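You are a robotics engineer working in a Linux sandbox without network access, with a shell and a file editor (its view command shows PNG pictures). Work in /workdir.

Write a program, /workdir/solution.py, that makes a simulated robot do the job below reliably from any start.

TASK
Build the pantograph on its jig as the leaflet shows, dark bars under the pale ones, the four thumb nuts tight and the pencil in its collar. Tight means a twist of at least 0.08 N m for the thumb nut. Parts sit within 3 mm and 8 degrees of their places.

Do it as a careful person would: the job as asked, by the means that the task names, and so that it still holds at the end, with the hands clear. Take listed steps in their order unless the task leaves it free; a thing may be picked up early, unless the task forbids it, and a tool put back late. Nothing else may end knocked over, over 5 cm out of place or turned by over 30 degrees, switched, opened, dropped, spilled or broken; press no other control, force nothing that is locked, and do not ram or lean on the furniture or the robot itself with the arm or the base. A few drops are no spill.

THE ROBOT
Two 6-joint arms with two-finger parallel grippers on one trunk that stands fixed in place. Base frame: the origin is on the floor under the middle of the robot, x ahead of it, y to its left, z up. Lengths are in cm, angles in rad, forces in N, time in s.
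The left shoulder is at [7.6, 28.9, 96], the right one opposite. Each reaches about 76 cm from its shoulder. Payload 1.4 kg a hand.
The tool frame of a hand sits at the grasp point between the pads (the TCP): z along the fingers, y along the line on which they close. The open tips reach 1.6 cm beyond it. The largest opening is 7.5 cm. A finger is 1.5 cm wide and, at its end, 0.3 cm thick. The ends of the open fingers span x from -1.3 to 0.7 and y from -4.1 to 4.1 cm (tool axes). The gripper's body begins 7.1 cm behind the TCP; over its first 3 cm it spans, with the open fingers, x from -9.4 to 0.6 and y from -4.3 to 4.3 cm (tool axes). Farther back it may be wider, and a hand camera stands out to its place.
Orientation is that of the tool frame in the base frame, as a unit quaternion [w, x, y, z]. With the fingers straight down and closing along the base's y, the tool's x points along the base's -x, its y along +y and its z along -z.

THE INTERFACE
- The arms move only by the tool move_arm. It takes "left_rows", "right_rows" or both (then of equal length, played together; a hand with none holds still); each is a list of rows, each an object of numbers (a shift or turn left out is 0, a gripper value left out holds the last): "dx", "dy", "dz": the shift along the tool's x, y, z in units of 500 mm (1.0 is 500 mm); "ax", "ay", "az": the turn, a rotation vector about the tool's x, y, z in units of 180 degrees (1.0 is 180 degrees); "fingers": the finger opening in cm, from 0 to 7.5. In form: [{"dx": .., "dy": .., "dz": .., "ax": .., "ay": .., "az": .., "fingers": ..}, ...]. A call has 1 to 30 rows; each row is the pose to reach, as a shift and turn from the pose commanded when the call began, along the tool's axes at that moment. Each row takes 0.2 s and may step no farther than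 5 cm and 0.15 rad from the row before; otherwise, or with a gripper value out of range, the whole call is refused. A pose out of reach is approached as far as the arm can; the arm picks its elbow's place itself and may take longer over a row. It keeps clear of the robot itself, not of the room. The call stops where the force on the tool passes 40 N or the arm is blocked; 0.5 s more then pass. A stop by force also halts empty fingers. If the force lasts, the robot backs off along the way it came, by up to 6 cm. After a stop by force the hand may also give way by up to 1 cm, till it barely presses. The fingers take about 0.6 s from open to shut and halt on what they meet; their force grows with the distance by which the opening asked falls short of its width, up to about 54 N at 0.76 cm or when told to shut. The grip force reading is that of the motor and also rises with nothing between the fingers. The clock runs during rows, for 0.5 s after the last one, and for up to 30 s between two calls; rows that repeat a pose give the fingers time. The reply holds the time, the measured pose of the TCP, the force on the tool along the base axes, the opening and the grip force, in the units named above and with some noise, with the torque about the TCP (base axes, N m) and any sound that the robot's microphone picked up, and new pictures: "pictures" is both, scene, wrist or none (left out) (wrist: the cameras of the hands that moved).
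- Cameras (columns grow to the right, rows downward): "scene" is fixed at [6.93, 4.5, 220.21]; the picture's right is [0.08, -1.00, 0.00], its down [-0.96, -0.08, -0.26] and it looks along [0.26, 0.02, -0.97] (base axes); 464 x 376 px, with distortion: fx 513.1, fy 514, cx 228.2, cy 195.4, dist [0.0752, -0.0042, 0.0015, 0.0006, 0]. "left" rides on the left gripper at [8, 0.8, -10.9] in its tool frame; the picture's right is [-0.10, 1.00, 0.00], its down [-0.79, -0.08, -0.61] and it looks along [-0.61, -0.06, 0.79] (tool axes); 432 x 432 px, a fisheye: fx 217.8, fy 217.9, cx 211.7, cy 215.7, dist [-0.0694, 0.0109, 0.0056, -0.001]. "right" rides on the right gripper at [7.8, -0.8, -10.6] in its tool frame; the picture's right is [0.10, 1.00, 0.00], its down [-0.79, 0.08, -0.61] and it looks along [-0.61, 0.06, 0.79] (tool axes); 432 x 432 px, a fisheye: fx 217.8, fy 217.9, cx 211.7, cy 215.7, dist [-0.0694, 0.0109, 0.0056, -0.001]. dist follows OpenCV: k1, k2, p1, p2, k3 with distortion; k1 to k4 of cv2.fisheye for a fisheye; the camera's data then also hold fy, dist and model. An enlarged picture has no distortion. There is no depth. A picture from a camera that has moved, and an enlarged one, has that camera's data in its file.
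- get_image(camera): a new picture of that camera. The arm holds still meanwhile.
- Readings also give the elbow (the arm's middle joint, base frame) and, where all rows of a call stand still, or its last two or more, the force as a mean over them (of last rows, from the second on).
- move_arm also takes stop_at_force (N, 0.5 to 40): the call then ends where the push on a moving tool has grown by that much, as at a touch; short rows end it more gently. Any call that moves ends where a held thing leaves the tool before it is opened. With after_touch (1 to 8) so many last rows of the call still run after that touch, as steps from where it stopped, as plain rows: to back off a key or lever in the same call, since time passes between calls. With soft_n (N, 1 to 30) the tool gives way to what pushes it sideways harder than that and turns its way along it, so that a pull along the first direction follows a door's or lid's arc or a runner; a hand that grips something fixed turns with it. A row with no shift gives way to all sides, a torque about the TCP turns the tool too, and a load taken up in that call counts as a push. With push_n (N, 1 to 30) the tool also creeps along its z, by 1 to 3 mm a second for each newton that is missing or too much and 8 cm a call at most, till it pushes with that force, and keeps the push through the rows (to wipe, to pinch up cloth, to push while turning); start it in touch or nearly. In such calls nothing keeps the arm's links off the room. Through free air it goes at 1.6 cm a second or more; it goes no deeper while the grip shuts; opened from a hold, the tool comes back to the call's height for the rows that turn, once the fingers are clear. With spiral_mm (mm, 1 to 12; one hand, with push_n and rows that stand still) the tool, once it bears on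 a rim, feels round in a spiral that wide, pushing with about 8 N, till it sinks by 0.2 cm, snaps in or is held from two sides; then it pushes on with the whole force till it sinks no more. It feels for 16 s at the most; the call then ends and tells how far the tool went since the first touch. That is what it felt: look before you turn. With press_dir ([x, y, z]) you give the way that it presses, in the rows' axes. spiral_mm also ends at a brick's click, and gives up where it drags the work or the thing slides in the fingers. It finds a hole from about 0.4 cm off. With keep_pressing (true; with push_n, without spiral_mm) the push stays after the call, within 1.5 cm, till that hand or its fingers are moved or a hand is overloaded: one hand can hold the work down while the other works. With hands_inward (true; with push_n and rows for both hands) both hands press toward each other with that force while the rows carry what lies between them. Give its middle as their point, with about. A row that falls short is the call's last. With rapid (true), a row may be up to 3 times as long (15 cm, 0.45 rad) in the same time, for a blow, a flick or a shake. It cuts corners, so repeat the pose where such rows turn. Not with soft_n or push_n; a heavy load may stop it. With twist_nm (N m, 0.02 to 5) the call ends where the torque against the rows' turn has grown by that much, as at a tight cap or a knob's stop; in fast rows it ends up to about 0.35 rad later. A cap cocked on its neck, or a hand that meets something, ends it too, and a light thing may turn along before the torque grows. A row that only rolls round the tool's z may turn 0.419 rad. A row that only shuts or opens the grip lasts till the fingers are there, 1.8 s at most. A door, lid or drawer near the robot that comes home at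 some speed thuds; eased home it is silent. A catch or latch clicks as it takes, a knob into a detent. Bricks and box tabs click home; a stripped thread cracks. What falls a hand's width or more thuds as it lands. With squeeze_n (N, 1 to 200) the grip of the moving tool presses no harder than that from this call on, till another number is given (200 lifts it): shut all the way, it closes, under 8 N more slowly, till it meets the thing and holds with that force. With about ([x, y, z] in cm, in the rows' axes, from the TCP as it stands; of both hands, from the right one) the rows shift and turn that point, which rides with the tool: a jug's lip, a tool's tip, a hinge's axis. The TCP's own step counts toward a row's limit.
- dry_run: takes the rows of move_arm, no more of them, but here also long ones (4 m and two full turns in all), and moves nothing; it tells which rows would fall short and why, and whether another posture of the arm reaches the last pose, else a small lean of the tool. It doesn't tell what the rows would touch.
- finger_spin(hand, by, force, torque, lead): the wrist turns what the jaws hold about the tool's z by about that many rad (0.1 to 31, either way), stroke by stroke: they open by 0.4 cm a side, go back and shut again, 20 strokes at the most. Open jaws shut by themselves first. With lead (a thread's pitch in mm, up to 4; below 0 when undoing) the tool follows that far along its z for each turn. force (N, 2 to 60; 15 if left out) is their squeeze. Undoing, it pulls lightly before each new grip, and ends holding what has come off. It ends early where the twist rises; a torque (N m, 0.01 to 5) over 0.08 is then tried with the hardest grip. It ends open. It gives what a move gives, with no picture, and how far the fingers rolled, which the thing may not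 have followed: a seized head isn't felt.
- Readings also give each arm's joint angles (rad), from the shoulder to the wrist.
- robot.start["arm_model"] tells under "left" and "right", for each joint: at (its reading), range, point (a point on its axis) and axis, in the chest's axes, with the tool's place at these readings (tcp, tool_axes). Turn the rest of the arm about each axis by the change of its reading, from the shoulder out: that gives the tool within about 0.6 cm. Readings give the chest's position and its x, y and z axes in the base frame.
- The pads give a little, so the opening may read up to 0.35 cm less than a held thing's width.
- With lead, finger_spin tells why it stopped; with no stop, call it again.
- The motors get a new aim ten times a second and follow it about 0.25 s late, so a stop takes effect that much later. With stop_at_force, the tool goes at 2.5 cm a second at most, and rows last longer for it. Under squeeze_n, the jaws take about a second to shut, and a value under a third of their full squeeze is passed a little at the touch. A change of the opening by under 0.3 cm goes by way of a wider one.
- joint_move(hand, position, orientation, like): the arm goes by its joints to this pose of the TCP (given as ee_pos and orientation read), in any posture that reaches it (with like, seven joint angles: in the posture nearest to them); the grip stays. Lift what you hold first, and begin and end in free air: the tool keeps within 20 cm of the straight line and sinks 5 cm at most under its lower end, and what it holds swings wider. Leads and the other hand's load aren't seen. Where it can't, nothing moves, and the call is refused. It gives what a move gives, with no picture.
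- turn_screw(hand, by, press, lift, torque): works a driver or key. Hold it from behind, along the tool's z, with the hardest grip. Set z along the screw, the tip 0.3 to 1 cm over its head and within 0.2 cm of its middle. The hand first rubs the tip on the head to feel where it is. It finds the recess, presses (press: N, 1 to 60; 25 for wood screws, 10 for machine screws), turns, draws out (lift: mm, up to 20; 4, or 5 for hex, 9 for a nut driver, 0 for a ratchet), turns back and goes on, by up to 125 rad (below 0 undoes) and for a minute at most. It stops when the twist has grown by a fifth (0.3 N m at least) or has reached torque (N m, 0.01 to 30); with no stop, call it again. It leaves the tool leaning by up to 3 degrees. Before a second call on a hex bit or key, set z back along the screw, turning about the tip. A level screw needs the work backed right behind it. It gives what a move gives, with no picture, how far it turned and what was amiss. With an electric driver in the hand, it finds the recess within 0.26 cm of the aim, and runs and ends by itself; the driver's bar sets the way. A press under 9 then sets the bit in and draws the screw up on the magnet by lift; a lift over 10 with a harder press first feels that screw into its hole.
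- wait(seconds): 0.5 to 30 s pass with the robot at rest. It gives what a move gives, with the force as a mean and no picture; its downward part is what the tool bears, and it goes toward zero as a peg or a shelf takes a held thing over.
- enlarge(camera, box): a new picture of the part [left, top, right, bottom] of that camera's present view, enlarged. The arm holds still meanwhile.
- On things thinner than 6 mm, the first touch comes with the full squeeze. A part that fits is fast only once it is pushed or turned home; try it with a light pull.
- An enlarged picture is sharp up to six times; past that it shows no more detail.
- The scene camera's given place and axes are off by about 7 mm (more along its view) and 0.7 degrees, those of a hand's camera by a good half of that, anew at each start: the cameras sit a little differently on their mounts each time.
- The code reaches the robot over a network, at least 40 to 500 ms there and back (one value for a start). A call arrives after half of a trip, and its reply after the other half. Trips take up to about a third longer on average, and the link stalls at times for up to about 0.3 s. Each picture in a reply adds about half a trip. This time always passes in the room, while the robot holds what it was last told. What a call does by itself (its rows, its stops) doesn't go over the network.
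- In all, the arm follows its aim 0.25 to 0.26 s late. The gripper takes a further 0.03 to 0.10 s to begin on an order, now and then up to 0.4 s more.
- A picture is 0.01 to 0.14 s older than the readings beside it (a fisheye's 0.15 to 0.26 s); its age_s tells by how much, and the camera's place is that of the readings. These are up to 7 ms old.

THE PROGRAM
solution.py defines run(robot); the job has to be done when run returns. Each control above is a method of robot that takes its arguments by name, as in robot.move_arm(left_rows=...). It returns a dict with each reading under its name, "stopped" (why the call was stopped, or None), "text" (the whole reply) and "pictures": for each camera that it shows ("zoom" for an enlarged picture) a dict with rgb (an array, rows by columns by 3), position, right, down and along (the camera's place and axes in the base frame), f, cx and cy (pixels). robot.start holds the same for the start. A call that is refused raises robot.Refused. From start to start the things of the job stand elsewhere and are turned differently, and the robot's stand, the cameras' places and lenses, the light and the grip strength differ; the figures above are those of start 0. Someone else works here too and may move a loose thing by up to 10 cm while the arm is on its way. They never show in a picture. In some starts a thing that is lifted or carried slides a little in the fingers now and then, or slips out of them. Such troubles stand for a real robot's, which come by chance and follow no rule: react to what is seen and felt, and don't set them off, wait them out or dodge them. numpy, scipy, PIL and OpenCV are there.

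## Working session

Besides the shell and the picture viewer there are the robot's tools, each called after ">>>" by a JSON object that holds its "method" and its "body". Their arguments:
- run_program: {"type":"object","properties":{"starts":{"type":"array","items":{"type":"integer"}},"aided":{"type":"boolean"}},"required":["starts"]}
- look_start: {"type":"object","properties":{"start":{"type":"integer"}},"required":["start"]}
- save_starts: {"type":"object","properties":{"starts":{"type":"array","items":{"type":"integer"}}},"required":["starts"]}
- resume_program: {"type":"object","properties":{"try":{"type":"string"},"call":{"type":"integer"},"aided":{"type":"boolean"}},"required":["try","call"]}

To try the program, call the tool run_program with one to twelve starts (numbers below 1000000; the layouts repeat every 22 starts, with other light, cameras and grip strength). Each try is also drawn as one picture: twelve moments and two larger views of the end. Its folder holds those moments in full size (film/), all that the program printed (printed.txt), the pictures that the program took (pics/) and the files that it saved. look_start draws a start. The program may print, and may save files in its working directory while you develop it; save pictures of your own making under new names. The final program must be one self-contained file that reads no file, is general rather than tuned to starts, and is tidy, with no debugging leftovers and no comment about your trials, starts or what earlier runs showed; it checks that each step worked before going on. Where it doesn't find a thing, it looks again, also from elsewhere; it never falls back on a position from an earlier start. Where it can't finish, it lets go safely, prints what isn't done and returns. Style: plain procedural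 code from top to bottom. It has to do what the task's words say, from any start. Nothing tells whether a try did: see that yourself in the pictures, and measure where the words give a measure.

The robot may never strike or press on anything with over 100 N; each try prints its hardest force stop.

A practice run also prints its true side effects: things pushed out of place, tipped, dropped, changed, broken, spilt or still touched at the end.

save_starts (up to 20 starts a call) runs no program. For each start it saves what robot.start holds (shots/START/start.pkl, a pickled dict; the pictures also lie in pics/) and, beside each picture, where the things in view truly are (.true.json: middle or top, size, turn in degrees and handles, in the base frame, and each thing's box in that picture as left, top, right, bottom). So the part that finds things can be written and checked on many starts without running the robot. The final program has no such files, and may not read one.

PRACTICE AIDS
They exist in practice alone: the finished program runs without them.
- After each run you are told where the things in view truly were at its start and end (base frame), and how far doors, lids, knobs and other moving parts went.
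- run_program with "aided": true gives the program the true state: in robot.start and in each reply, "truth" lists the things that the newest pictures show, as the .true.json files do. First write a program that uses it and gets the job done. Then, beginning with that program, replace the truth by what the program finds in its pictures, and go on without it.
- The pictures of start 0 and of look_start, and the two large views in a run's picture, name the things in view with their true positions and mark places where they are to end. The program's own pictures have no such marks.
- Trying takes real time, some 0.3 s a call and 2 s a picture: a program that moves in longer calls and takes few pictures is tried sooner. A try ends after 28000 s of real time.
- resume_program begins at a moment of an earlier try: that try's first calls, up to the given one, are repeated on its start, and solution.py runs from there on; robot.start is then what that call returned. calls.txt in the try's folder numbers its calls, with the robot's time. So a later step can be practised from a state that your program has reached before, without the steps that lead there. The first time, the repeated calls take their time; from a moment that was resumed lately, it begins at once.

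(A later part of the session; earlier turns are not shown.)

```bash
cd /workdir; cat src/00_head.py src/10_geometry.py src/20_shapes.py
```

```text
"""Builds the pantograph on its jig."""
import functools
import itertools
import time
from collections import Counter

import cv2
import numpy as np
from numpy.linalg import inv, norm
from scipy.linalg import block_diag
from scipy.spatial import ConvexHull
from scipy.spatial.transform import Rotation

TABLE = 74.0                      # height of the table top
PITCH = 11.2                      # from hole to hole in a bar
BOARD, SOCKET_FLOOR = 2.0, 1.2    # heights on the jig, above the table
BLOCK, STUD = 2.4, 4.55           # heights on a post
BAR = 0.6                         # thickness of a bar
NUT = 1.4                         # height of a nut
NUT_LOOSE, NUT_TIGHT = 5.4, 4.8   # its underside above the table, before and after it is screwed down
THREAD = 0.1                      # its way in one turn
PENCIL = 8.5                      # length of the pencil
POINTS = {name: np.array([7.8 * i, 8.037 * j + 0.5]) for name, (i, j) in dict(
    anchor=(-2, -1), left=(-1, 0), apex=(0, 1), right=(1, 0), ring=(2, -1), base=(0, -1)).items()}
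SOCKETS = ("apex", "left", "right", "base")
BARS = {"long dark bar": ("anchor", "left", "apex"), "short dark bar": ("base", "right"),
        "short pale bar": ("left", "base"), "long pale bar": ("apex", "right", "ring")}
STEPS = ([("post", (point,)) for point in SOCKETS] + list(BARS.items())
         + [("nut", (point,)) for point in SOCKETS] + [("pencil", ("ring",))])
WIDTHS = {"post": 1.6, "nut": 2.2, "pencil": 0.75, **dict.fromkeys(BARS, 2.0)}

# Colours, as logarithms of their ratios to the table's.
WOOD, DARK_WOOD = np.log([1.06, 0.93, 0.73]), np.log([0.60, 0.44, 0.40])
BLACK, STEEL = np.log([0.25, 0.24, 0.25]), np.log([0.72, 0.70, 0.68])
BRASS, RED = np.log([0.80, 0.62, 0.24]), np.log([0.90, 0.32, 0.25])


class Mishap(Exception):
    """A step didn't work as it should."""


def expect(condition, trouble):
    if not condition:
        raise Mishap(trouble)


# ---------------------------------------------------------------- geometry

def pose(turn=None, place=(0, 0, 0)):
    T = np.eye(4)
    if turn is not None:
        T[:3, :3] = turn
    T[:3, 3] = place
    return T


def rotation(vector):
    return cv2.Rodrigues(np.array(vector, float))[0]


def rotation_vector(turn):
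    return Rotation.from_matrix(turn).as_rotvec()


def upright(place, yaw=0.0):
    return pose(rotation([0, 0, yaw]), place)


def shift(x, y, z):
    return pose(None, (x, y, z))


def twist(v):
    """The pose of a shift v[:3] and a turn v[3:]."""
    return pose(rotation(v[3:6]), v[:3])


def untwist(T):
    return np.r_[T[:3, 3], rotation_vector(T[:3, :3])]


def difference(to, of):
    """Shift and turn, along the base axes, that lead from one pose to another."""
    return np.r_[to[:3, 3] - of[:3, 3], rotation_vector(to[:3, :3] @ of[:3, :3].T)]


def displaced(T, v):
    return pose(rotation(v[3:]) @ T[:3, :3], T[:3, 3] + v[:3])


def apply(T, points):
    return np.asarray(points, float) @ T[:3, :3].T + T[:3, 3]


def adjoint(T):
    """Takes a small twist in the frame T to the frame that T is given in."""
    A = np.zeros((6, 6))
    A[:3, :3] = A[3:, 3:] = T[:3, :3]
    A[:3, 3:] = np.cross(T[:3, 3], T[:3, :3].T).T
    return A


def unit(v):
    v = np.asarray(v, float)
    return v / (norm(v, axis=-1, keepdims=True) + 1e-12)


def yaw_of(T):
    return np.arctan2(T[1, 0], T[0, 0])


def lean(T):
    """The angle between a tool's fingers and straight down."""
    return np.arccos(np.clip(-T[2, 2], -1, 1))


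def wrapped(angle, period=2 * np.pi):
    return (angle + period / 2) % period - period / 2


def spread(x, y, z, about_x, about_y, about_z):
    """A pose covariance from deviations in cm and degrees."""
    return np.diag(np.r_[x, y, z, np.radians([about_x, about_y, about_z])] ** 2)


def along_axes(T, doubt):
    """A pose covariance along the axes of the pose T."""
    turn = block_diag(T[:3, :3], T[:3, :3])
    return turn.T @ doubt @ turn


# ---------------------------------------------------------------- cameras

def given_camera(pic):
    axes = np.array([pic["right"], pic["down"], pic["along"]], float).T
    return pose(Rotation.from_matrix(axes).as_matrix(), pic["position"])


def lens_scale(k, s):
    return 1 + s * (k[0] + s * (k[1] + s * (k[2] + s * k[3])))


def radial_lens(k, a, b):
    s = np.minimum(a * a + b * b, 4)
    scale = lens_scale([k[0], k[1], k[4], 0], s)
    return (a * scale + 2 * k[2] * a * b + k[3] * (s + 2 * a * a),
            b * scale + k[2] * (s + 2 * b * b) + 2 * k[3] * a * b)


def lens_middle(pic):
    """cx and cy count from the picture's corner, and a fisheye's picture lies a trifle off its enlargements."""
    return np.array([pic["cx"], pic["cy"]]) - ([0.7, 0.6] if pic.get("model") == "fisheye" else 0.5)


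def project(pic, points):
    """Pixels of points given in the camera's frame."""
    x, y, z = np.moveaxis(np.asarray(points, float), -1, 0)
    if pic.get("model") == "fisheye":
        r = np.hypot(x, y) + 1e-12
        angle = np.minimum(np.arctan2(r, z), 1.7)
        scale = angle * lens_scale(pic["dist"], angle * angle) / r
        a, b = x * scale, y * scale
    else:
        a, b = x / np.maximum(z, 1e-2), y / np.maximum(z, 1e-2)
        if "dist" in pic:
            a, b = radial_lens(pic["dist"], a, b)
    return np.stack([pic["f"] * a, pic.get("fy", pic["f"]) * b], -1) + lens_middle(pic)


def rays(pic, pixels):
    """Unit directions, in the camera's frame, of pixels."""
    a, b = np.moveaxis((pixels - lens_middle(pic)) / [pic["f"], pic.get("fy", pic["f"])], -1, 0)
    if pic.get("model") == "fisheye":
        angle = r = np.hypot(a, b) + 1e-12
        for _ in range(8):
            angle = r / lens_scale(pic["dist"], angle * angle)
        return np.stack([a / r * np.sin(angle), b / r * np.sin(angle), np.cos(angle)], -1)
    x, y = a, b
    for _ in range(6 if "dist" in pic else 0):
        u, v = radial_lens(pic["dist"], x, y)
        x, y = x + a - u, y + b - v
    return unit(np.stack([x, y, np.ones_like(x)], -1))


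def in_picture(pic, pixels, margin=3):
    rows, columns = pic["rgb"].shape[:2]
    u, v = pixels[..., 0], pixels[..., 1]
    inside = (u > margin) & (v > margin) & (u < columns - 1 - margin) & (v < rows - 1 - margin)
    if pic.get("model") == "fisheye":
        inside &= np.hypot(u - pic["cx"], v - pic["cy"]) < 1.02 * pic["f"] - margin
    return inside


def sample(image, pixels):
    pixels = np.asarray(pixels, np.float32)
    return cv2.remap(image, pixels[..., 0], pixels[..., 1], cv2.INTER_CUBIC, borderMode=cv2.BORDER_REPLICATE)


# ---------------------------------------------------------------- shapes
# A shape is a list of convex solids and a table of points along its edges. A row of the table holds
# the point, the edge's direction, the normals and colours of the faces left and right of it, the
# length that the point stands for, the width of a printed line (else 0) and how true the edge is.

CREASE = -1.0    # the width of an edge whose sides differ by the light alone, in no known way


def shaded(colour, normal):
    return colour + (normal[2] - 1) * np.array([0.30, 0.34, 0.40])


def edge_points(a, b, normals, colours, step, width=0.0, slack=0.015):
    a, b = np.array(a, float), np.array(b, float)
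    count = max(1, int(round(norm(b - a) / step)))
    points = a + (b - a) * (np.arange(count)[:, None] + 0.5) / count
    rest = np.r_[unit(b - a), normals[0], normals[1], colours[0], colours[1], norm(b - a) / count, width, slack]
    return np.c_[points, np.tile(rest, (count, 1))]


def solid(corners, colour, step=0.15, slack=0.015, matt=True, where=None):
    """The convex hull of some corners; where(points) picks the edge points that are to be used."""
    corners = np.array(corners, float)
    hull = ConvexHull(corners)
    normals = hull.equations[:, :3]
    table = []
    for face, (triangle, neighbours) in enumerate(zip(hull.simplices, hull.neighbors)):
        for k, other in enumerate(neighbours):
            if other > face and normals[face] @ normals[other] < 0.9999:
                a, b = corners[triangle[k - 2]], corners[triangle[k - 1]]
                if (b - a) @ np.cross(normals[face], normals[other]) < 0:
                    a, b = b, a
                pair = normals[[face, other]]
                table.append(edge_points(a, b, pair, [shaded(colour, n) if matt else colour for n in pair],
                                         step, slack=slack))
    table = np.vstack(table)
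    middle = corners.mean(0)
    body = dict(planes=np.unique(hull.equations.round(5), axis=0), colour=colour, middle=middle,
                radius=norm(corners - middle, axis=1).max(), corners=corners)
    return [body], table if where is None else table[where(table[:, :3])]


def mark(line, inner, outer, step=0.15, width=0.0, normal=(0, 0, 1), slack=0.01):
    """A line on a surface, with one colour to its left (or, with a width, on it) and one beside."""
    return [], np.vstack([edge_points(a, b, (normal, normal), (inner, outer), step, width, slack)
                          for a, b in zip(line[:-1], line[1:])])


def shape(*pieces):
    return dict(solids=[s for solids, _ in pieces for s in solids], edges=np.vstack([e for _, e in pieces]))


def circle(radius, z, middle=(0, 0), count=24):
    angles = np.linspace(0, 2 * np.pi, count + 1)
    radius /= np.cos(np.pi / count)
    return np.c_[middle[0] + radius * np.cos(angles), middle[1] + radius * np.sin(angles), np.full(count + 1, z)]


def turned(profile, middle=(0, 0), count=24):
    return np.vstack([circle(radius, z, middle, count)[:-1] for radius, z in profile])


def box(xs, ys, zs):
    return list(itertools.product(xs, ys, zs))


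def jig_shape():
    anchor, ring = POINTS["anchor"], POINTS["ring"]
    pieces = [solid(box((-18.48, 18.48), (-11.47, 11.47), (0.15, BOARD - 0.02)), WOOD, 0.5, 0.05,
                    where=lambda p: p[:, 2] > 1.9),
              solid(turned([(1.6, BOARD), (1.6, 2.35), (0.9, 2.58)], anchor), STEEL, 0.4, 0.05, False),
              solid(turned([(0.9, 2.5), (0.9, 3.6)], anchor), STEEL, 0.4, 0.05, False),
              solid(turned([(0.28, 3.6), (0.28, 4.72), (0.18, 4.9)], anchor, 16), STEEL, 0.2, 0.03, False),
              solid(turned([(1.2, BOARD), (1.2, 4.18)], ring), WOOD, 0.3, 0.03),
              mark(circle(0.63, 4.18, ring), WOOD - 0.8, WOOD, slack=0.02)]
    pieces[0][0][0]["hollows"] = 0.6
    for names in BARS.values():
        a, b = POINTS[names[0]], POINTS[names[-1]]
        end = apply(upright((0, 0, 0), np.arctan2(*(a - b)[::-1]) - np.pi / 2), circle(1.393, 0))[:13]
        outline = np.r_[[*a, BOARD] + end, [*b, BOARD] - end, [*a, BOARD] + end[:1]]
        pieces.append(mark(outline, WOOD - 0.6, WOOD, 0.4, 0.035))
    for name in SOCKETS:
        for k in range(4):
            T = upright([*POINTS[name], BOARD], k * np.pi / 2)
            chamfer = T[:3, :3] @ unit([-1, 0, 0.75])
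            pieces.append(mark(apply(T, [[0.85, -0.7, -0.2], [0.85, 0.7, -0.2]]), WOOD - 0.45, WOOD, 0.2,
                               normal=chamfer, slack=0.04))
            pieces.append(mark(apply(T, [[1, -0.8, 0], [1, 0.8, 0]]), WOOD - 0.45, WOOD, 0.2,
                               normal=-chamfer, slack=0.015))
    return shape(*pieces)


def post_shape(sheen=0.0):
    """From as low as a hand's camera sees what the hand holds, the block's top has a sheen."""
    return shape(solid(box((-0.785, 0.785), (-0.785, 0.785), (0.015, BLOCK - 0.015)), BLACK + sheen, matt=sheen > 0),
                 solid(turned([(0.3, BLOCK), (0.3, 3.5), (0.275, 4.38), (0.18, STUD)], count=16), STEEL,
                       0.1, 0.02, False))


def nut_shape():
    return shape(solid(turned([(1.0, 0.5), (1.09, 0.6), (1.09, 1.29), (1.0, NUT)], count=36), BRASS, 0.2, 0.035, False),
                 solid(turned([(0.7, 0), (0.7, 0.5)]), BRASS, 0.2, 0.03, False),
                 mark(circle(1.0, NUT, count=36), BRASS - 0.2, BRASS, width=CREASE),
                 mark(circle(0.33, NUT), BRASS - 0.2, BRASS, width=CREASE, slack=0.005),
                 *[mark(circle(radius, 0), BRASS - 0.4, BRASS, width=CREASE, normal=(0, 0, -1)) for radius in (0.33, 0.7)])


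def bar_shape(name):
    holes = (np.arange(len(BARS[name])) - (len(BARS[name]) - 1) / 2) * PITCH
    colour, ink = (DARK_WOOD, WOOD) if "dark" in name else (WOOD, WOOD - 0.45)
    ends = [turned([(0.99, 0.01), (0.99, BAR - 0.01)], (x, 0)) for x in (holes[0] - 0.25, holes[-1] + 0.25)]
    pieces = [solid(np.vstack(ends), colour, 0.3, 0.025)]
    for x, point in zip(holes, BARS[name]):
        if point == "ring":
            pieces += [solid(turned([(0.8, BAR), (0.8, 1.97)], (x, 0)), BRASS, matt=False),
                       mark(circle(0.41, 2.0, (x, 0), 16), BRASS - 0.4, BRASS, width=CREASE)]
        else:
            pieces += [mark(circle(0.6, BAR, (x, 0)), BRASS - 0.4, BRASS, width=CREASE),
                       mark(circle(0.35, BAR, (x, 0), 16), BRASS - 0.4, BRASS, width=CREASE, slack=0.02)]
    for k in range(6 * (len(holes) - 1)):
        if k % 6:
            x = holes[0] + k * PITCH / 6
            pieces.append(mark([[x, -0.45, BAR], [x, 0.45, BAR]], ink, colour, width=0.07))
    return shape(*pieces)


@functools.cache
def hand_shape(opening):
    """The fingers and the gripper's body, in the tool frame."""
    pieces = [solid(box((-9, 0.6), (-4.8, 4.8), (-9, -6.3)), BLACK, where=lambda p: p[:, 2] > 0),
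              solid(box((-7.5, -1), (-3, 3), (-19, -9)), BLACK, where=lambda p: p[:, 2] > 0)]
    # Sections of a finger: z, front, back, inner face, outer face at the front and at the back.
    cuts = [(1.6, 0.5, -0.74, 0.01, 0.24, 0.24), (1.52, 0.6, -0.8, 0.015, 0.275, 0.24),
            (-1.22, 0.6, -3.28, 0.135, 0.77, 0.5), (-4.0, 0.6, -5.8, 0.258, 1.94, 0.7),
            (-6.3, 0.6, -9.4, 0.26, 2.6, 1.0)]
    for side in (-1, 1):
        for part in (cuts[:3], cuts[2:4], cuts[3:]):
            corners = [(x, side * (y + opening / 2), z) for z, front, back, inner, thick, thin in part
                       for x, y in ((front, inner), (front, thick), (back, inner), (back, thin))]
            pieces.append(solid(corners, BLACK, 0.1, matt=False,
                                where=lambda p: (p[:, 2] > -3.9) & (p[:, 0] > -4)))
    return shape(*pieces)


def pencil_shape(foot):
    return shape(solid(turned([(0.375, foot + 1.2), (0.375, foot + PENCIL)], count=16), RED, matt=False),
                 solid(turned([(0.03, foot), (0.37, foot + 1.2)], count=16), WOOD, slack=0.05))


def block_shape(*contents):
    return shape(solid(turned([(2.19, 0), (2.19, 3.98)], count=36), WOOD, 0.3, 0.03),
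                 *[(form["solids"], form["edges"]) for form in contents])


SHAPES = {"jig": jig_shape(), "post": post_shape(), "held post": post_shape(0.3), "nut": nut_shape(),
          "pencil": pencil_shape(0), "block": block_shape(), "pencil in block": block_shape(pencil_shape(0.5)),
          **{name: bar_shape(name) for name in BARS}}

# The poses in which a part rests on a level surface: upright, on its side (along x), aslant and upside down.
RESTS = {"post": [pose(), twist([-1.3, 0, 0.785, 0, np.pi / 2, 0])],
         "nut": [pose(), twist([-0.95, 0, 1.1, 0, np.pi / 2, 0]), twist([-0.8, 0, 0.587, 0, 0.995, 0]),
                 twist([0, 0, NUT, 0, np.pi, 0])],
         "pencil": [twist([-4.8, 0, 0.375, 0, np.pi / 2, 0])],
         **{kind: [pose()] for kind in ("jig", "pencil in block", *BARS)}}
```

```bash
cd /workdir; cat src/30_fit.py src/40_belief.py src/45_move.py
```

```text
# ---------------------------------------------------------------- fitting shapes to pictures

HUES = np.array([[1 / 3, 1 / 3, 1 / 3], [1.3, 0, -1.3], [-1, 2, -1]]).T    # lightness, warmth, greenness


def cast(points, bodies):
    """For points in the camera's frame: whether a body hides them, and the colour behind them."""
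    distance, direction = norm(points, axis=1), unit(points)
    hidden, behind = np.zeros(len(points), bool), np.zeros((len(points), 3))
    nearest = np.full(len(points), np.inf)
    for index, (form, T) in enumerate(bodies):
        eye, along = -T[:3, 3] @ T[:3, :3], direction @ T[:3, :3]
        for body in form["solids"]:
            to_middle = body["middle"] - eye
            near = np.flatnonzero(to_middle @ to_middle - (along @ to_middle) ** 2 < body["radius"] ** 2)
            if not len(near):
                continue
            slope = along[near] @ body["planes"][:, :3].T + 1e-12
            reach = -(body["planes"] @ np.r_[eye, 1]) / slope
            enter = np.where(slope < 0, reach, 0).max(1)
            leave = np.where(slope > 0, reach, np.inf).min(1)
            hidden[near] |= np.minimum(leave, distance[near]) - enter > 0.08 + body.get("hollows", 0) * (index == 0)
            first = (leave - enter > 0.05) & (leave > distance[near] + 0.05) & (enter < nearest[near])
            nearest[near[first]], behind[near[first]] = enter[first], body["colour"]
    return hidden, behind


def visible_edges(pics, frame, group, others):
    """Points (in the frame), directions, contrasts, sizes and the ground's side of the edges that should show."""
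    rows = []
    for form, T in group:
        edges = form["edges"]
        view = inv(frame @ T)[:3, 3] - edges[:, :3]
        facing = np.c_[(view * edges[:, 6:9]).sum(1), (view * edges[:, 9:12]).sum(1)] > 0
        points = apply(T, edges[:, :3])
        keep = facing.any(1) & ~(facing.all(1) & (edges[:, 12] == edges[:, 15]))
        keep &= np.any([in_picture(pic, project(pic, apply(frame, points))) for pic in pics], 0)
        rows.append(np.c_[points, edges[:, 3:6] @ T[:3, :3].T, edges[:, 12:], facing][keep])
    rows = np.vstack(rows)
    hidden, behind = cast(apply(frame, rows[:, :3]), [(form, frame @ T) for form, T in group] + others)
    left = np.where(rows[:, 15:16] > 0, rows[:, 6:9], behind)
    right = np.where(rows[:, 16:17] > 0, rows[:, 9:12], behind)
    contrast = (right - left) @ HUES
    ground = rows[:, 15] - rows[:, 16]
    return np.c_[rows[:, :6], contrast, rows[:, 12:15], ground][~hidden & (norm(contrast, axis=1) > 0.15)]


def smooth_colours(pic):
    if "smooth" not in pic:
        pic["smooth"] = cv2.GaussianBlur(pic["rgb"].astype(np.float32), (0, 0), 0.6)
    return pic["smooth"]


def edge_matches(pic, frame, edges, root):
    """Looks across each edge for the three best steps in colour. root spans the doubt about the frame."""
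    edges = edges[in_picture(pic, project(pic, apply(frame, edges[:, :3])))]
    if not len(edges):
        return np.zeros((0, 14))
    points, contrast, (length, width, slack, ground) = edges[:, :3], edges[:, 6:9], edges[:, 9:].T
    pixels = project(pic, apply(frame, points))
    run = (project(pic, apply(frame, points + 1e-3 * edges[:, 3:6])) - pixels) / 1e-3
    along = unit(run)
    across = along[:, ::-1] * [-1, 1]
    lever = np.stack([((project(pic, apply(frame, points + 1e-3 * axis)) - pixels) * across).sum(1) / 1e-3
                      for axis in np.eye(3)], 1)
    jacobian = np.c_[lever, np.cross(points, lever)]
    scale = norm(lever, axis=1)
    reach = np.clip(2.5 * np.percentile(norm(jacobian @ root, axis=1), 80), 3, 70)
    step = np.maximum(0.5 if reach < 25 else 1.0, width * scale / 4)
    count = int(reach / step.min()) + 5
    offsets = np.arange(-count, count + 1) * step[:, None]
    line = pixels[:, None] + offsets[..., None] * across[:, None]
    span = np.clip(length * norm(run, axis=1) / 3, 0.5, 2)[:, None, None] * along[:, None]
    profile = np.mean([sample(smooth_colours(pic), line + k * span) for k in (-1, 0, 1)], 0)
    hues, light = np.log(np.maximum(profile, 0) + 10) @ HUES, profile.sum(2)
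    is_line = (width > 0)[:, None]
    change = np.where(is_line[..., None], (hues[:, 8:] + hues[:, :-8]) / 2 - hues[:, 4:-4], hues[:, 8:] - hues[:, :-8])
    sharp = np.where(is_line, (light[:, 7:-1] + light[:, 1:-7] - 2 * light[:, 4:-4]) * np.sign(contrast[:, :1]),
                     norm(profile[:, 6:-2] - profile[:, 2:-6], axis=2))
    shadow = np.clip((contrast[:, :1] - change[..., 0]) * ground[:, None], 0, 0.6) * ground[:, None]
    wanted = contrast[:, None] - shadow[..., None] * [1, -0.3, 0]
    agree = np.where((width == CREASE)[:, None], norm(change, axis=2), np.maximum((change * unit(wanted)).sum(2), 0))
    lopsided = np.where(is_line, 0.5 * norm(hues[:, 8:] - hues[:, :-8], axis=2), 0)
    expected = np.maximum(norm(wanted, axis=2), np.minimum(norm(contrast, axis=1), 0.4)[:, None])
    expected *= np.where(is_line, np.clip(width * scale / 2.5, 0.1, 1)[:, None], 1)
    score = np.minimum(agree / (0.6 * expected), 1) ** 2
    score *= np.minimum(1.15 * agree / (np.hypot(norm(change, axis=2), 2 * lopsided) + 1e-6), 1) ** 2
    before, at, after = sharp[:, :-2], sharp[:, 1:-1], sharp[:, 2:]
    score = score[:, 1:-1] * ((at >= before) & (at > after))
    exact = offsets[:, 5:-5] + step[:, None] * np.clip(0.5 * (after - before) / (2 * at - before - after + 1e-6), -1, 1)
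    best = np.argsort(-score * np.exp(-0.5 * (exact / (reach + 1)) ** 2), axis=1)[:, :3]
    weight = np.minimum(length * norm(run, axis=1), 5) / 5 * np.minimum(norm(contrast, axis=1) / 0.4, 1)
    weight *= np.where(width > 0, np.minimum(width * scale / 0.35, 1), 1)
    return np.c_[jacobian, np.take_along_axis(exact, best, 1), np.take_along_axis(score, best, 1), weight,
                 np.hypot(0.35, slack * scale)]


def settle(matches, root, start, tries, search):
    """The most likely change (in units of root) from the expected pose, its doubt and the share of edges met."""
    J = matches[:, :6] @ root
    offsets, scores = matches[:, 6:9] + (J @ start)[:, None], matches[:, 9:12]
    weight, noise = matches[:, 12], matches[:, 13]
    x = start + search * np.random.default_rng(0).normal(size=(tries, 6)) * (np.arange(tries) > 0)[:, None]
    for width in np.r_[0.5 * search * 0.7 ** np.arange(12 if search else 0), 0, 0, 0]:
        sigma = np.hypot(noise, width * norm(J, axis=1))
        likely = scores * np.exp(-0.5 * ((offsets - (x @ J.T)[..., None]) / (1.6 * sigma[:, None])) ** 2)
        share = likely / (likely.sum(2, keepdims=True) + 0.15) * (0.3 * weight / sigma ** 2)[:, None]
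        information = np.eye(6) + (J.T * share.sum(2)[:, None]) @ J
        x = np.linalg.solve(information, ((share * offsets).sum(2) @ J)[..., None])[..., 0]
    met = likely.max(2) @ weight
    k = np.argmax(met - 0.5 * (x * x).sum(1))
    return x[k], inv(information[k]), met[k] / weight.sum()


def fit(pics, frame, group, others, doubt):
    """Fits the pose, in the camera's frame, of a rigid group of shapes to pictures from one place.

    group holds shapes with their poses in the frame, others those of further bodies in the camera's;
    doubt is the covariance of the frame along its own axes. Gives pose, doubt and share of edges met.
    """
    root = np.linalg.cholesky(doubt + 1e-12 * np.eye(6))
    x, left, met = np.zeros(6), np.eye(6), 0.0
    for search, tries in ((1.0, 24), (0.25, 2), (0.0, 1), (0.0, 1)):
        now = frame @ twist(root @ x)
        edges = visible_edges(pics, now, group, others)
        window = root * search if search else 1.5 * root @ np.linalg.cholesky(left)
        matches = np.vstack([edge_matches(pic, now, edges, window) for pic in pics])
        if matches[:, 12].sum() < 2:
            return frame, doubt, 0.0
        x, left, met = settle(matches, root, x, tries, search)
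    return frame @ twist(root @ x), root @ left @ root.T, met


# ---------------------------------------------------------------- the arms' kinematics

HANDS = ("left", "right")
SHOULDER, UPPER_ARM, FOREARM, WRIST, TOOL = 2.0, 26.4, (-6.0, 24.5), 7.4, (4.4, 0, 16.63)
LINKS = np.array([(0, 0, 0), (SHOULDER, 0, 0), (0, 0, UPPER_ARM), (FOREARM[0], 0, FOREARM[1]), (0, 0, WRIST), (0, 0, 0)])
AXES = np.eye(3)[[2, 1, 1, 1, 0, 2]]
STRAIGHT = np.array([0, 0, 0, 0, np.pi / 2, 0])
LIMITS = np.array([(-2.5, -1.45, 0.55, -1.45, 0.15, -1.87), (2.5, 2.0, 2.85, 1.45, 3.0, 1.87)])
END_STOPS = np.array([(-2.55, -1.52, 0.3, -1.52, 0.06, -2.04), (2.55, 2.04, 3.03, 1.52, 3.08, 2.04)])


def chain(q):
    """The tool's pose in the arm's base, the twist of each joint and the weight's torque on it."""
    T, twists, places = pose(), [], []
    for link, axis, angle in zip(LINKS, AXES, q - STRAIGHT):
        T = T @ pose(rotation(axis * angle), link)
        twists.append(T[:3, :3] @ axis)
        places.append(T[:3, 3])
    axes, places, T = np.array(twists), np.array(places), T @ shift(*TOOL)
    radii = np.r_[places[:5], apply(T, [[-4.4, 0, -11]])] @ [np.cos(q[0]), np.sin(q[0]), 0]
    weights = np.array([0, 0, 0.10, 0.045, 0.08, 0.08])
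    torques = [(radii[k:] - radii[k]) @ weights[k:] for k in (1, 2, 3)]
    return T, np.c_[np.cross(places, axes), axes].T, np.r_[0, torques, 0, 0]


def unchain(T):
    """The joint angles for a pose of the tool in the arm's base; out of reach the elbow is straight."""
    wrist = apply(T, -np.array(TOOL))
    waist = np.arctan2(wrist[1], wrist[0])
    R = rotation([0, 0, -waist]) @ T[:3, :3]
    pitch = np.arctan2(R[0, 2], R[2, 2]) % (2 * np.pi)
    out, up = np.hypot(*wrist[:2]) - WRIST * np.sin(pitch) - SHOULDER, wrist[2] - WRIST * np.cos(pitch)
    forearm = np.hypot(*FOREARM)
    bend = np.arccos(np.clip((out ** 2 + up ** 2 - UPPER_ARM ** 2 - forearm ** 2) / (2 * UPPER_ARM * forearm), -1, 1))
    shoulder = np.arctan2(out, up) - np.arctan2(forearm * np.sin(bend), UPPER_ARM + forearm * np.cos(bend))
    elbow = bend - np.arctan2(*FOREARM)
    return STRAIGHT + [waist, shoulder, elbow, pitch - shoulder - elbow, -np.arcsin(R[1, 2]), np.arctan2(R[1, 0], R[1, 1])]


def leeway(q):
    """How far the joints are from their limits; below zero a pose is out of reach."""
    return min((q - LIMITS[0]).min(), (LIMITS[1] - q).min())


# ---------------------------------------------------------------- what is believed about the cell
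# Things form a tree: each has a pose in the frame of what carries it. One Kalman filter holds the
# doubt about all these poses and about the errors in the arms' joints.

things, arms, cell = {}, {}, {}


def new_unknowns(doubt):
    known = len(cell["doubt"])
    cell["doubt"] = block_diag(cell["doubt"], doubt)
    return slice(known, known + len(doubt))


def put(name, kind, carrier, T, doubt):
    """Sets a thing's pose anew, forgetting what was known of it."""
    if name not in cell["unknowns"]:
        cell["unknowns"][name] = new_unknowns(doubt)
    at = cell["unknowns"][name]
    cell["doubt"][at] = cell["doubt"][:, at] = 0
    cell["doubt"][at, at] = doubt
    things[name] = dict(kind=kind, carrier=carrier, pose=T, at=at)


def loosen(name, doubt):
    """Allows for a thing having moved a little."""
    at = things[name]["at"]
    cell["doubt"][at, at] += doubt


def recast(name, T):
    """Takes a thing to have the pose T in what was its own frame so far."""
    at, change = things[name]["at"], adjoint(inv(T))
    cell["doubt"][at] = change @ cell["doubt"][at]
    cell["doubt"][:, at] = cell["doubt"][:, at] @ change.T
    things[name]["pose"] = things[name]["pose"] @ T


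def forget(name):
    """Drops a part from the belief, noting where to begin the search for it."""
    cell["last seen"] = where(name)[:2, 3]
    cell["mounted"] = {step: part for step, part in cell["mounted"].items() if part != name}
    cell["tight"].discard(name)
    if name == "pencil" and "block" in things and norm(where(name, "block")[:2, 3]) < 1:
        del things["block"]
    del things[name]


def error_terms(q, side):
    """How offset, slack, play and sag add up to the error of each joint."""
    return np.hstack([np.eye(6), np.eye(6), np.diag(side), np.diag(chain(q)[2])])


def locate(name):
    """A thing's pose in the base frame, and its twist for a change of each unknown."""
    if name is None:
        return pose(), np.zeros((6, len(cell["doubt"])))
    T, G = locate(things[name]["carrier"])
    if name in arms:
        arm = arms[name]
        terms = error_terms(arm["joints"], arm["side"])
        tool, twists, _ = chain(arm["joints"] + terms @ arm["errors"])
        G[:, arm["at"]] = adjoint(T) @ twists @ terms
        T = T @ tool
    T = T @ things[name]["pose"]
    G[:, things[name]["at"]] = adjoint(T)
    return T, G


def where(name, of=None):
    return inv(locate(of)[0]) @ locate(name)[0]


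def relation(name, of):
    """A thing's pose in another's frame, and its twist, along its own axes, for each unknown."""
    (T, G), (U, V) = locate(name), locate(of)
    return inv(U) @ T, adjoint(inv(T)) @ (G - V)


def hand_over(name, carrier, doubt, T=None):
    """Lets something else carry a thing from now on; T is its new pose in the base frame, if it has moved."""
    relative, H = relation(name, carrier)
    at, change = things[name]["at"], np.eye(len(cell["doubt"]))
    change[at] = H
    cell["doubt"] = change @ cell["doubt"] @ change.T
    cell["doubt"][at, at] += doubt
    things[name].update(carrier=carrier, pose=relative if T is None else inv(where(carrier)) @ T)


def learn(H, before, change, after):
    """Takes in that a relation, with the doubt before, has been found changed, with the doubt after."""
    gain = cell["doubt"] @ H.T @ inv(before)
    step = gain @ change
    doubt = cell["doubt"] - gain @ (before - after) @ gain.T
    cell["doubt"] = (doubt + doubt.T) / 2
    for thing in things.values():
        thing["pose"] = thing["pose"] @ twist(step[thing["at"]])
    for arm in arms.values():
        arm["errors"] = arm["errors"] + step[arm["at"]]


def tell(name, of, T, doubt):
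    """Takes in that a thing has about the pose T in another's frame."""
    frame, H = relation(name, of)
    before = H @ cell["doubt"] @ H.T + 1e-9 * np.eye(6)
    after = inv(inv(before) + inv(doubt))
    learn(H, before, after @ inv(doubt) @ untwist(inv(frame) @ T), after)


def tool_at(hand, q, side):
    """Where the tool truly is at these readings of the joints."""
    return where(hand + " base") @ chain(q + error_terms(q, side) @ arms[hand]["errors"])[0] @ things[hand]["pose"]


def joints_for(hand, T, side=np.zeros(6)):
    """What the joints will read when the tool truly has this pose."""
    q = unchain(inv(things[hand + " base"]["pose"]) @ T @ inv(things[hand]["pose"]))
    return q - error_terms(q, side) @ arms[hand]["errors"]


def read_pose(reply, hand):
    w, x, y, z = reply[hand + "_orientation"]
    return pose(Rotation.from_quat([x, y, z, w]).as_matrix(), reply[hand + "_ee_pos"])


def read_joints(reply, hand, base):
    """The joints' readings, refined by the finer reading of the tool's pose."""
    mirror = [-1, 1, 1, 1, -1, -1] if hand == "left" else 1
    q = STRAIGHT + (np.delete(reply[hand + "_joint angles"], 2) - STRAIGHT) * mirror
    T, twists, _ = chain(q)
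    weights = np.array([0.08, 0.08, 0.08, 0.8, 0.8, 0.8])
    J = weights[:, None] * (adjoint(shift(*-T[:3, 3])) @ twists)
    return q + np.linalg.solve(J.T @ J + np.eye(6), J.T @ (weights * difference(inv(base) @ read_pose(reply, hand), T)))


def take_readings(reply):
    for hand, arm in arms.items():
        if hand + "_ee_pos" not in reply:
            continue
        q = read_joints(reply, hand, arm["base"])
        way = np.maximum(abs(q - arm["joints"]) - 0.001, 0)
        arm.update(joints=q, opening=reply[hand + "_grip_width"], readings=reply,
                   side=np.tanh((arm["aim"] + SAG - q) / (0.12 * FRICTION)) if way.any() or arm["driven"] else arm["side"],
                   driven=False)
        kept, slack = np.exp(-way / 0.15), np.arange(6, 12) + arm["at"].start
        arm["errors"][6:12] *= kept
        cell["doubt"][slack] *= kept[:, None]
        cell["doubt"][:, slack] *= kept
        cell["doubt"][slack, slack] += (1 - kept ** 2) * np.radians(0.15) ** 2


def begin(robot):
    """Sets up the belief from the first readings."""
    for store in (things, arms, cell):
        store.clear()
    cell.update(robot=robot, doubt=np.zeros((0, 0)), unknowns={}, pictures={}, mounted={}, tight=set(), used=Counter(),
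                table=np.zeros((2, *CELLS)))
    start = robot.start
    for hand in HANDS:
        base = shift(*start["arm_model"][hand]["point"][0][:2], round(start["chest position"][2], 1))
        q = read_joints(start, hand, base)
        deviations = np.radians(np.r_[1.4, 1.0, 1.0, 2.5, 2.7, 2.5, np.repeat([0.15, 0.05, 0.15], 6)])
        arms[hand] = dict(base=base, joints=q, aim=q, side=np.zeros(6), driven=False, adrift=True, holds=None,
                          friction=np.ones((2, 6)), at=new_unknowns(np.diag(deviations ** 2)),
                          errors=np.r_[np.zeros(12), -PLAY, np.zeros(6)])
        put(hand + " base", None, None, base, spread(0.7, 0.7, 0.4, 0.3, 0.3, 0.1))
        put(hand, "hand", hand + " base", pose(), spread(0.2, 0.2, 0.3, 0.3, 0.3, 0.1))
        put(hand + " camera", None, hand, inv(read_pose(start, hand)) @ given_camera(start["pictures"][hand]),
            spread(0.35, 0.35, 0.5, 0.35, 0.35, 0.35))
    take_readings(start)


# ---------------------------------------------------------------- moving

FRICTION = np.radians([0.46, 1.2, 1.0, 0.85, 0.78, 0.85])    # by this much each joint trails its aim,
STRETCHED = np.radians([-0.13, 0.55, -0.2, 0, 0, 0])         # by this much more with the arm stretched out,
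SAG = np.radians([0, 0.25, 0.2, 0, 0, 0])                    # and by this much the weight pulls it on
PLAY = np.radians([0.16, 0.1, 0.02, 0.17, 0.17, 0.2])        # how far a link trails its motor
JUMP = np.radians([0.12, 0.3, 0.3, 0.12, 0.1, 0.15])         # how inexact a small step of each joint is


def row_to(start, T, fingers):
    step = untwist(inv(start) @ T) / [50, 50, 50, np.pi, np.pi, np.pi]
    row = dict(zip(("dx", "dy", "dz", "ax", "ay", "az"), map(float, step)))
    return row if fingers is None else dict(row, fingers=float(np.clip(fingers, 0, 7.5)))


def send(hand, aims, **options):
    """Plays a list of (joint aims, finger opening or None), one row each unless a step is too long."""
    arm, rows = arms[hand], []
    last, longest = arm["aim"], 3 if options.get("rapid") else 1
    for q, fingers in aims:
        q = np.clip(q, *END_STOPS)
        poses = [chain(last + (q - last) * k / 4)[0] for k in range(5)]
        steps = np.array([difference(b, a) for a, b in zip(poses, poses[1:])]) * 4 / longest
        count = 1 + int(max(norm(steps[:, :3], axis=1).max() / 4.5, norm(steps[:, 3:], axis=1).max() / 0.14))
        rows += [(aim, chain(aim)[0], fingers) for aim in np.linspace(last, q, count + 1)[1:]]
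        last = q
    cell["pictures"].clear()
    while rows:
        start = chain(arm["aim"])[0]
        count = len(list(itertools.takewhile(lambda row: norm(difference(row[1], start)[3:]) < 2.7, rows[:30])))
        part, rows = rows[:count], rows[count:]
        reply = cell["robot"].move_arm(**{hand + "_rows": [row_to(start, T, fingers) for _, T, fingers in part]}, **options)
        arm.update(aim=part[-1][0], driven=True)
        take_readings(reply)
        if reply["stopped"] or "out of reach" in reply["text"]:
            foreseen = "twist_nm" in options if reply["stopped"] else arm["adrift"]
            arm.update(aim=arm["joints"], adrift=True)
            expect(foreseen, reply["stopped"] or "a pose is out of reach")
            break
    return reply


def aim_anew(hand):
    """After a stop the robot's aim isn't known exactly; this sets it to where the arm is. For free air only."""
    arm = arms[hand]
    if arm["adrift"]:
        x, y, z, w = Rotation.from_matrix(chain(arm["joints"])[0][:3, :3]).as_quat().tolist()
        reply = cell["robot"].joint_move(hand=hand, position=arm["readings"][hand + "_ee_pos"], orientation=[w, x, y, z],
                                         like=arm["readings"][hand + "_joint angles"])
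        arm.update(aim=arm["joints"], adrift=False)
        take_readings(reply)


def follow(hand, path, fingers=None, touching=False, **options):
    """Leads the joints along a path of readings, aiming ahead of it by their friction.

    In free air, what they fall short at the end tells the friction for the next time.
    """
    arm, aims = arms[hand], []
    side = np.sign(arm["side"])
    for last, q in zip(path, path[1:]):
        moves = abs(q - last) > 3e-4
        turns = moves & (np.sign(q - last) != side)
        side = np.where(moves, np.sign(q - last), side)
        friction = side * np.where(side > 0, *arm["friction"]) * (FRICTION + STRETCHED * ramp(chain(q)[2][1], 7.5, 13))
        if not aims or (abs(q - last) * turns).max() > 0.01:
            aims.append((last - SAG + friction * np.where(moves, 0.85, 0.3), fingers))
        aims.append((q - SAG + friction * np.where(moves, 1, 0.3), fingers))
    reply = send(hand, aims + aims[-1:] * 2 + [(path[-1] - SAG + 0.3 * friction, fingers)], **options)
    if not touching and not arm["adrift"]:
        short = np.clip(side * moves * (path[-1] - arm["joints"]) / FRICTION, -0.7, 0.7)
        arm["friction"] = np.clip(arm["friction"] + 0.45 * short * [side > 0, side < 0], [0.3, 0.6, 0.3, 0.3, 0.3, 0.3], 2.1)
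    return reply


def through(hand, poses):
    """The joints' readings as the tool passes through some poses, without the first."""
    plain = np.array([joints_for(hand, T) for T in poses])
    return [joints_for(hand, T, side) for T, side in zip(poses[1:], np.sign(np.diff(plain, axis=0)))]


def straight(hand, start, end, step):
    change = difference(end, start)
    count = 1 + int(max(norm(change[:3]) / step, norm(change[3:]) / 0.1))
    return through(hand, [displaced(start, change * k / count) for k in range(count + 1)])


def glide(hand, *poses, step=1.5, **options):
    """Moves the tool through some poses on straight lines."""
    path = [arms[hand]["joints"]]
    for start, end in zip((where(hand),) + poses, poses):
        path += straight(hand, start, end, step)
    return follow(hand, path, **options)


def shut(hand, force):
    send(hand, [(arms[hand]["aim"], 0)] * 2, squeeze_n=force)


def release(hand, opening):
    """Takes the strain out of the arm, then opens the fingers."""
    q = arms[hand]["joints"] - SAG
    send(hand, [(q, None), (q, opening)])


def raised(T, height):
    return shift(0, 0, height) @ T


def miss(hand, goal, point):
    """The shift of a point (tool frame) and the turn that would bring the tool to a pose; and each joint's share."""
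    T = where(hand)
    twists = adjoint(shift(*-apply(T, point)) @ where(hand + " base")) @ chain(arms[hand]["joints"])[1]
    return difference(goal @ shift(*point), T @ shift(*point)), twists


def home_in(hand, goal, point, tolerance, above=0.0, tries=8):
    """Nudges the fewest joints till the tool has a pose. Tells how many tolerances it is still off.

    With above, it stays that much higher, at the place from which the shoulder alone lowers it to the pose.
    """
    arm = arms[hand]
    tolerance = np.r_[tolerance[:3], np.radians(tolerance[3:])]
    for attempt in range(tries + 1):
        error, J = miss(hand, goal, point)
        weigh = np.eye(6)
        if above:
            weigh[[0, 1, 3, 4], 2] = -J[[0, 1, 3, 4], 1] / J[2, 1]
        error, J = (weigh @ error + [0, 0, above, 0, 0, 0]) / tolerance, weigh @ J / tolerance[:, None]
        best, change = error @ error - 0.3, None
        for chosen in itertools.product((0, 1), repeat=6):
            step = np.linalg.lstsq(J * chosen, error, rcond=1e-9)[0] * chosen
            cost = norm(error - J @ step) ** 2 + norm(J * chosen * JUMP) ** 2 * 0.4
            if cost < best:
                best, change = cost, step
        if abs(error).max() < 1 or change is None or attempt == tries:
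            break
        change += (change != 0) * (arm["side"] - np.sign(change)) * arm["errors"][12:18]
        follow(hand, [arm["joints"], arm["joints"] + change])
    return abs(error).max()


def lower_by_shoulder(hand, depth):
    """Lowers the tool while friction keeps all other joints just where they are."""
    arm, lever = arms[hand], -miss(hand, where(hand), (0, 0, 1))[1][2, 1]
    end = aim = arm["joints"][1] + depth / lever
    for _ in range(3):
        q = arm["joints"]
        follow(hand, list(np.linspace(q, np.r_[q[0], aim, q[2:]], 4)), touching=True)
        if (end - arm["joints"][1]) * lever < 0.2:
            break
        aim += min(end - arm["joints"][1], 0.01)


def rock(hand):
    """Rocks the wrist while the shoulder presses lightly, so that a part slides off the edge it has met."""
    middle = arms[hand]["aim"] + FRICTION * [0, 0.95, 0, 0, 0, 0]
    swing = (FRICTION + np.radians(1.3)) * [0, 0, 0, 1, 1, 1]
    rates = 2 * np.pi / np.array([1, 1, 1, 6, 4, 9])
    send(hand, [(middle + swing * np.sin(rates * k) * min(1, k / 5, (18 - k) / 6), None) for k in range(19)])
```

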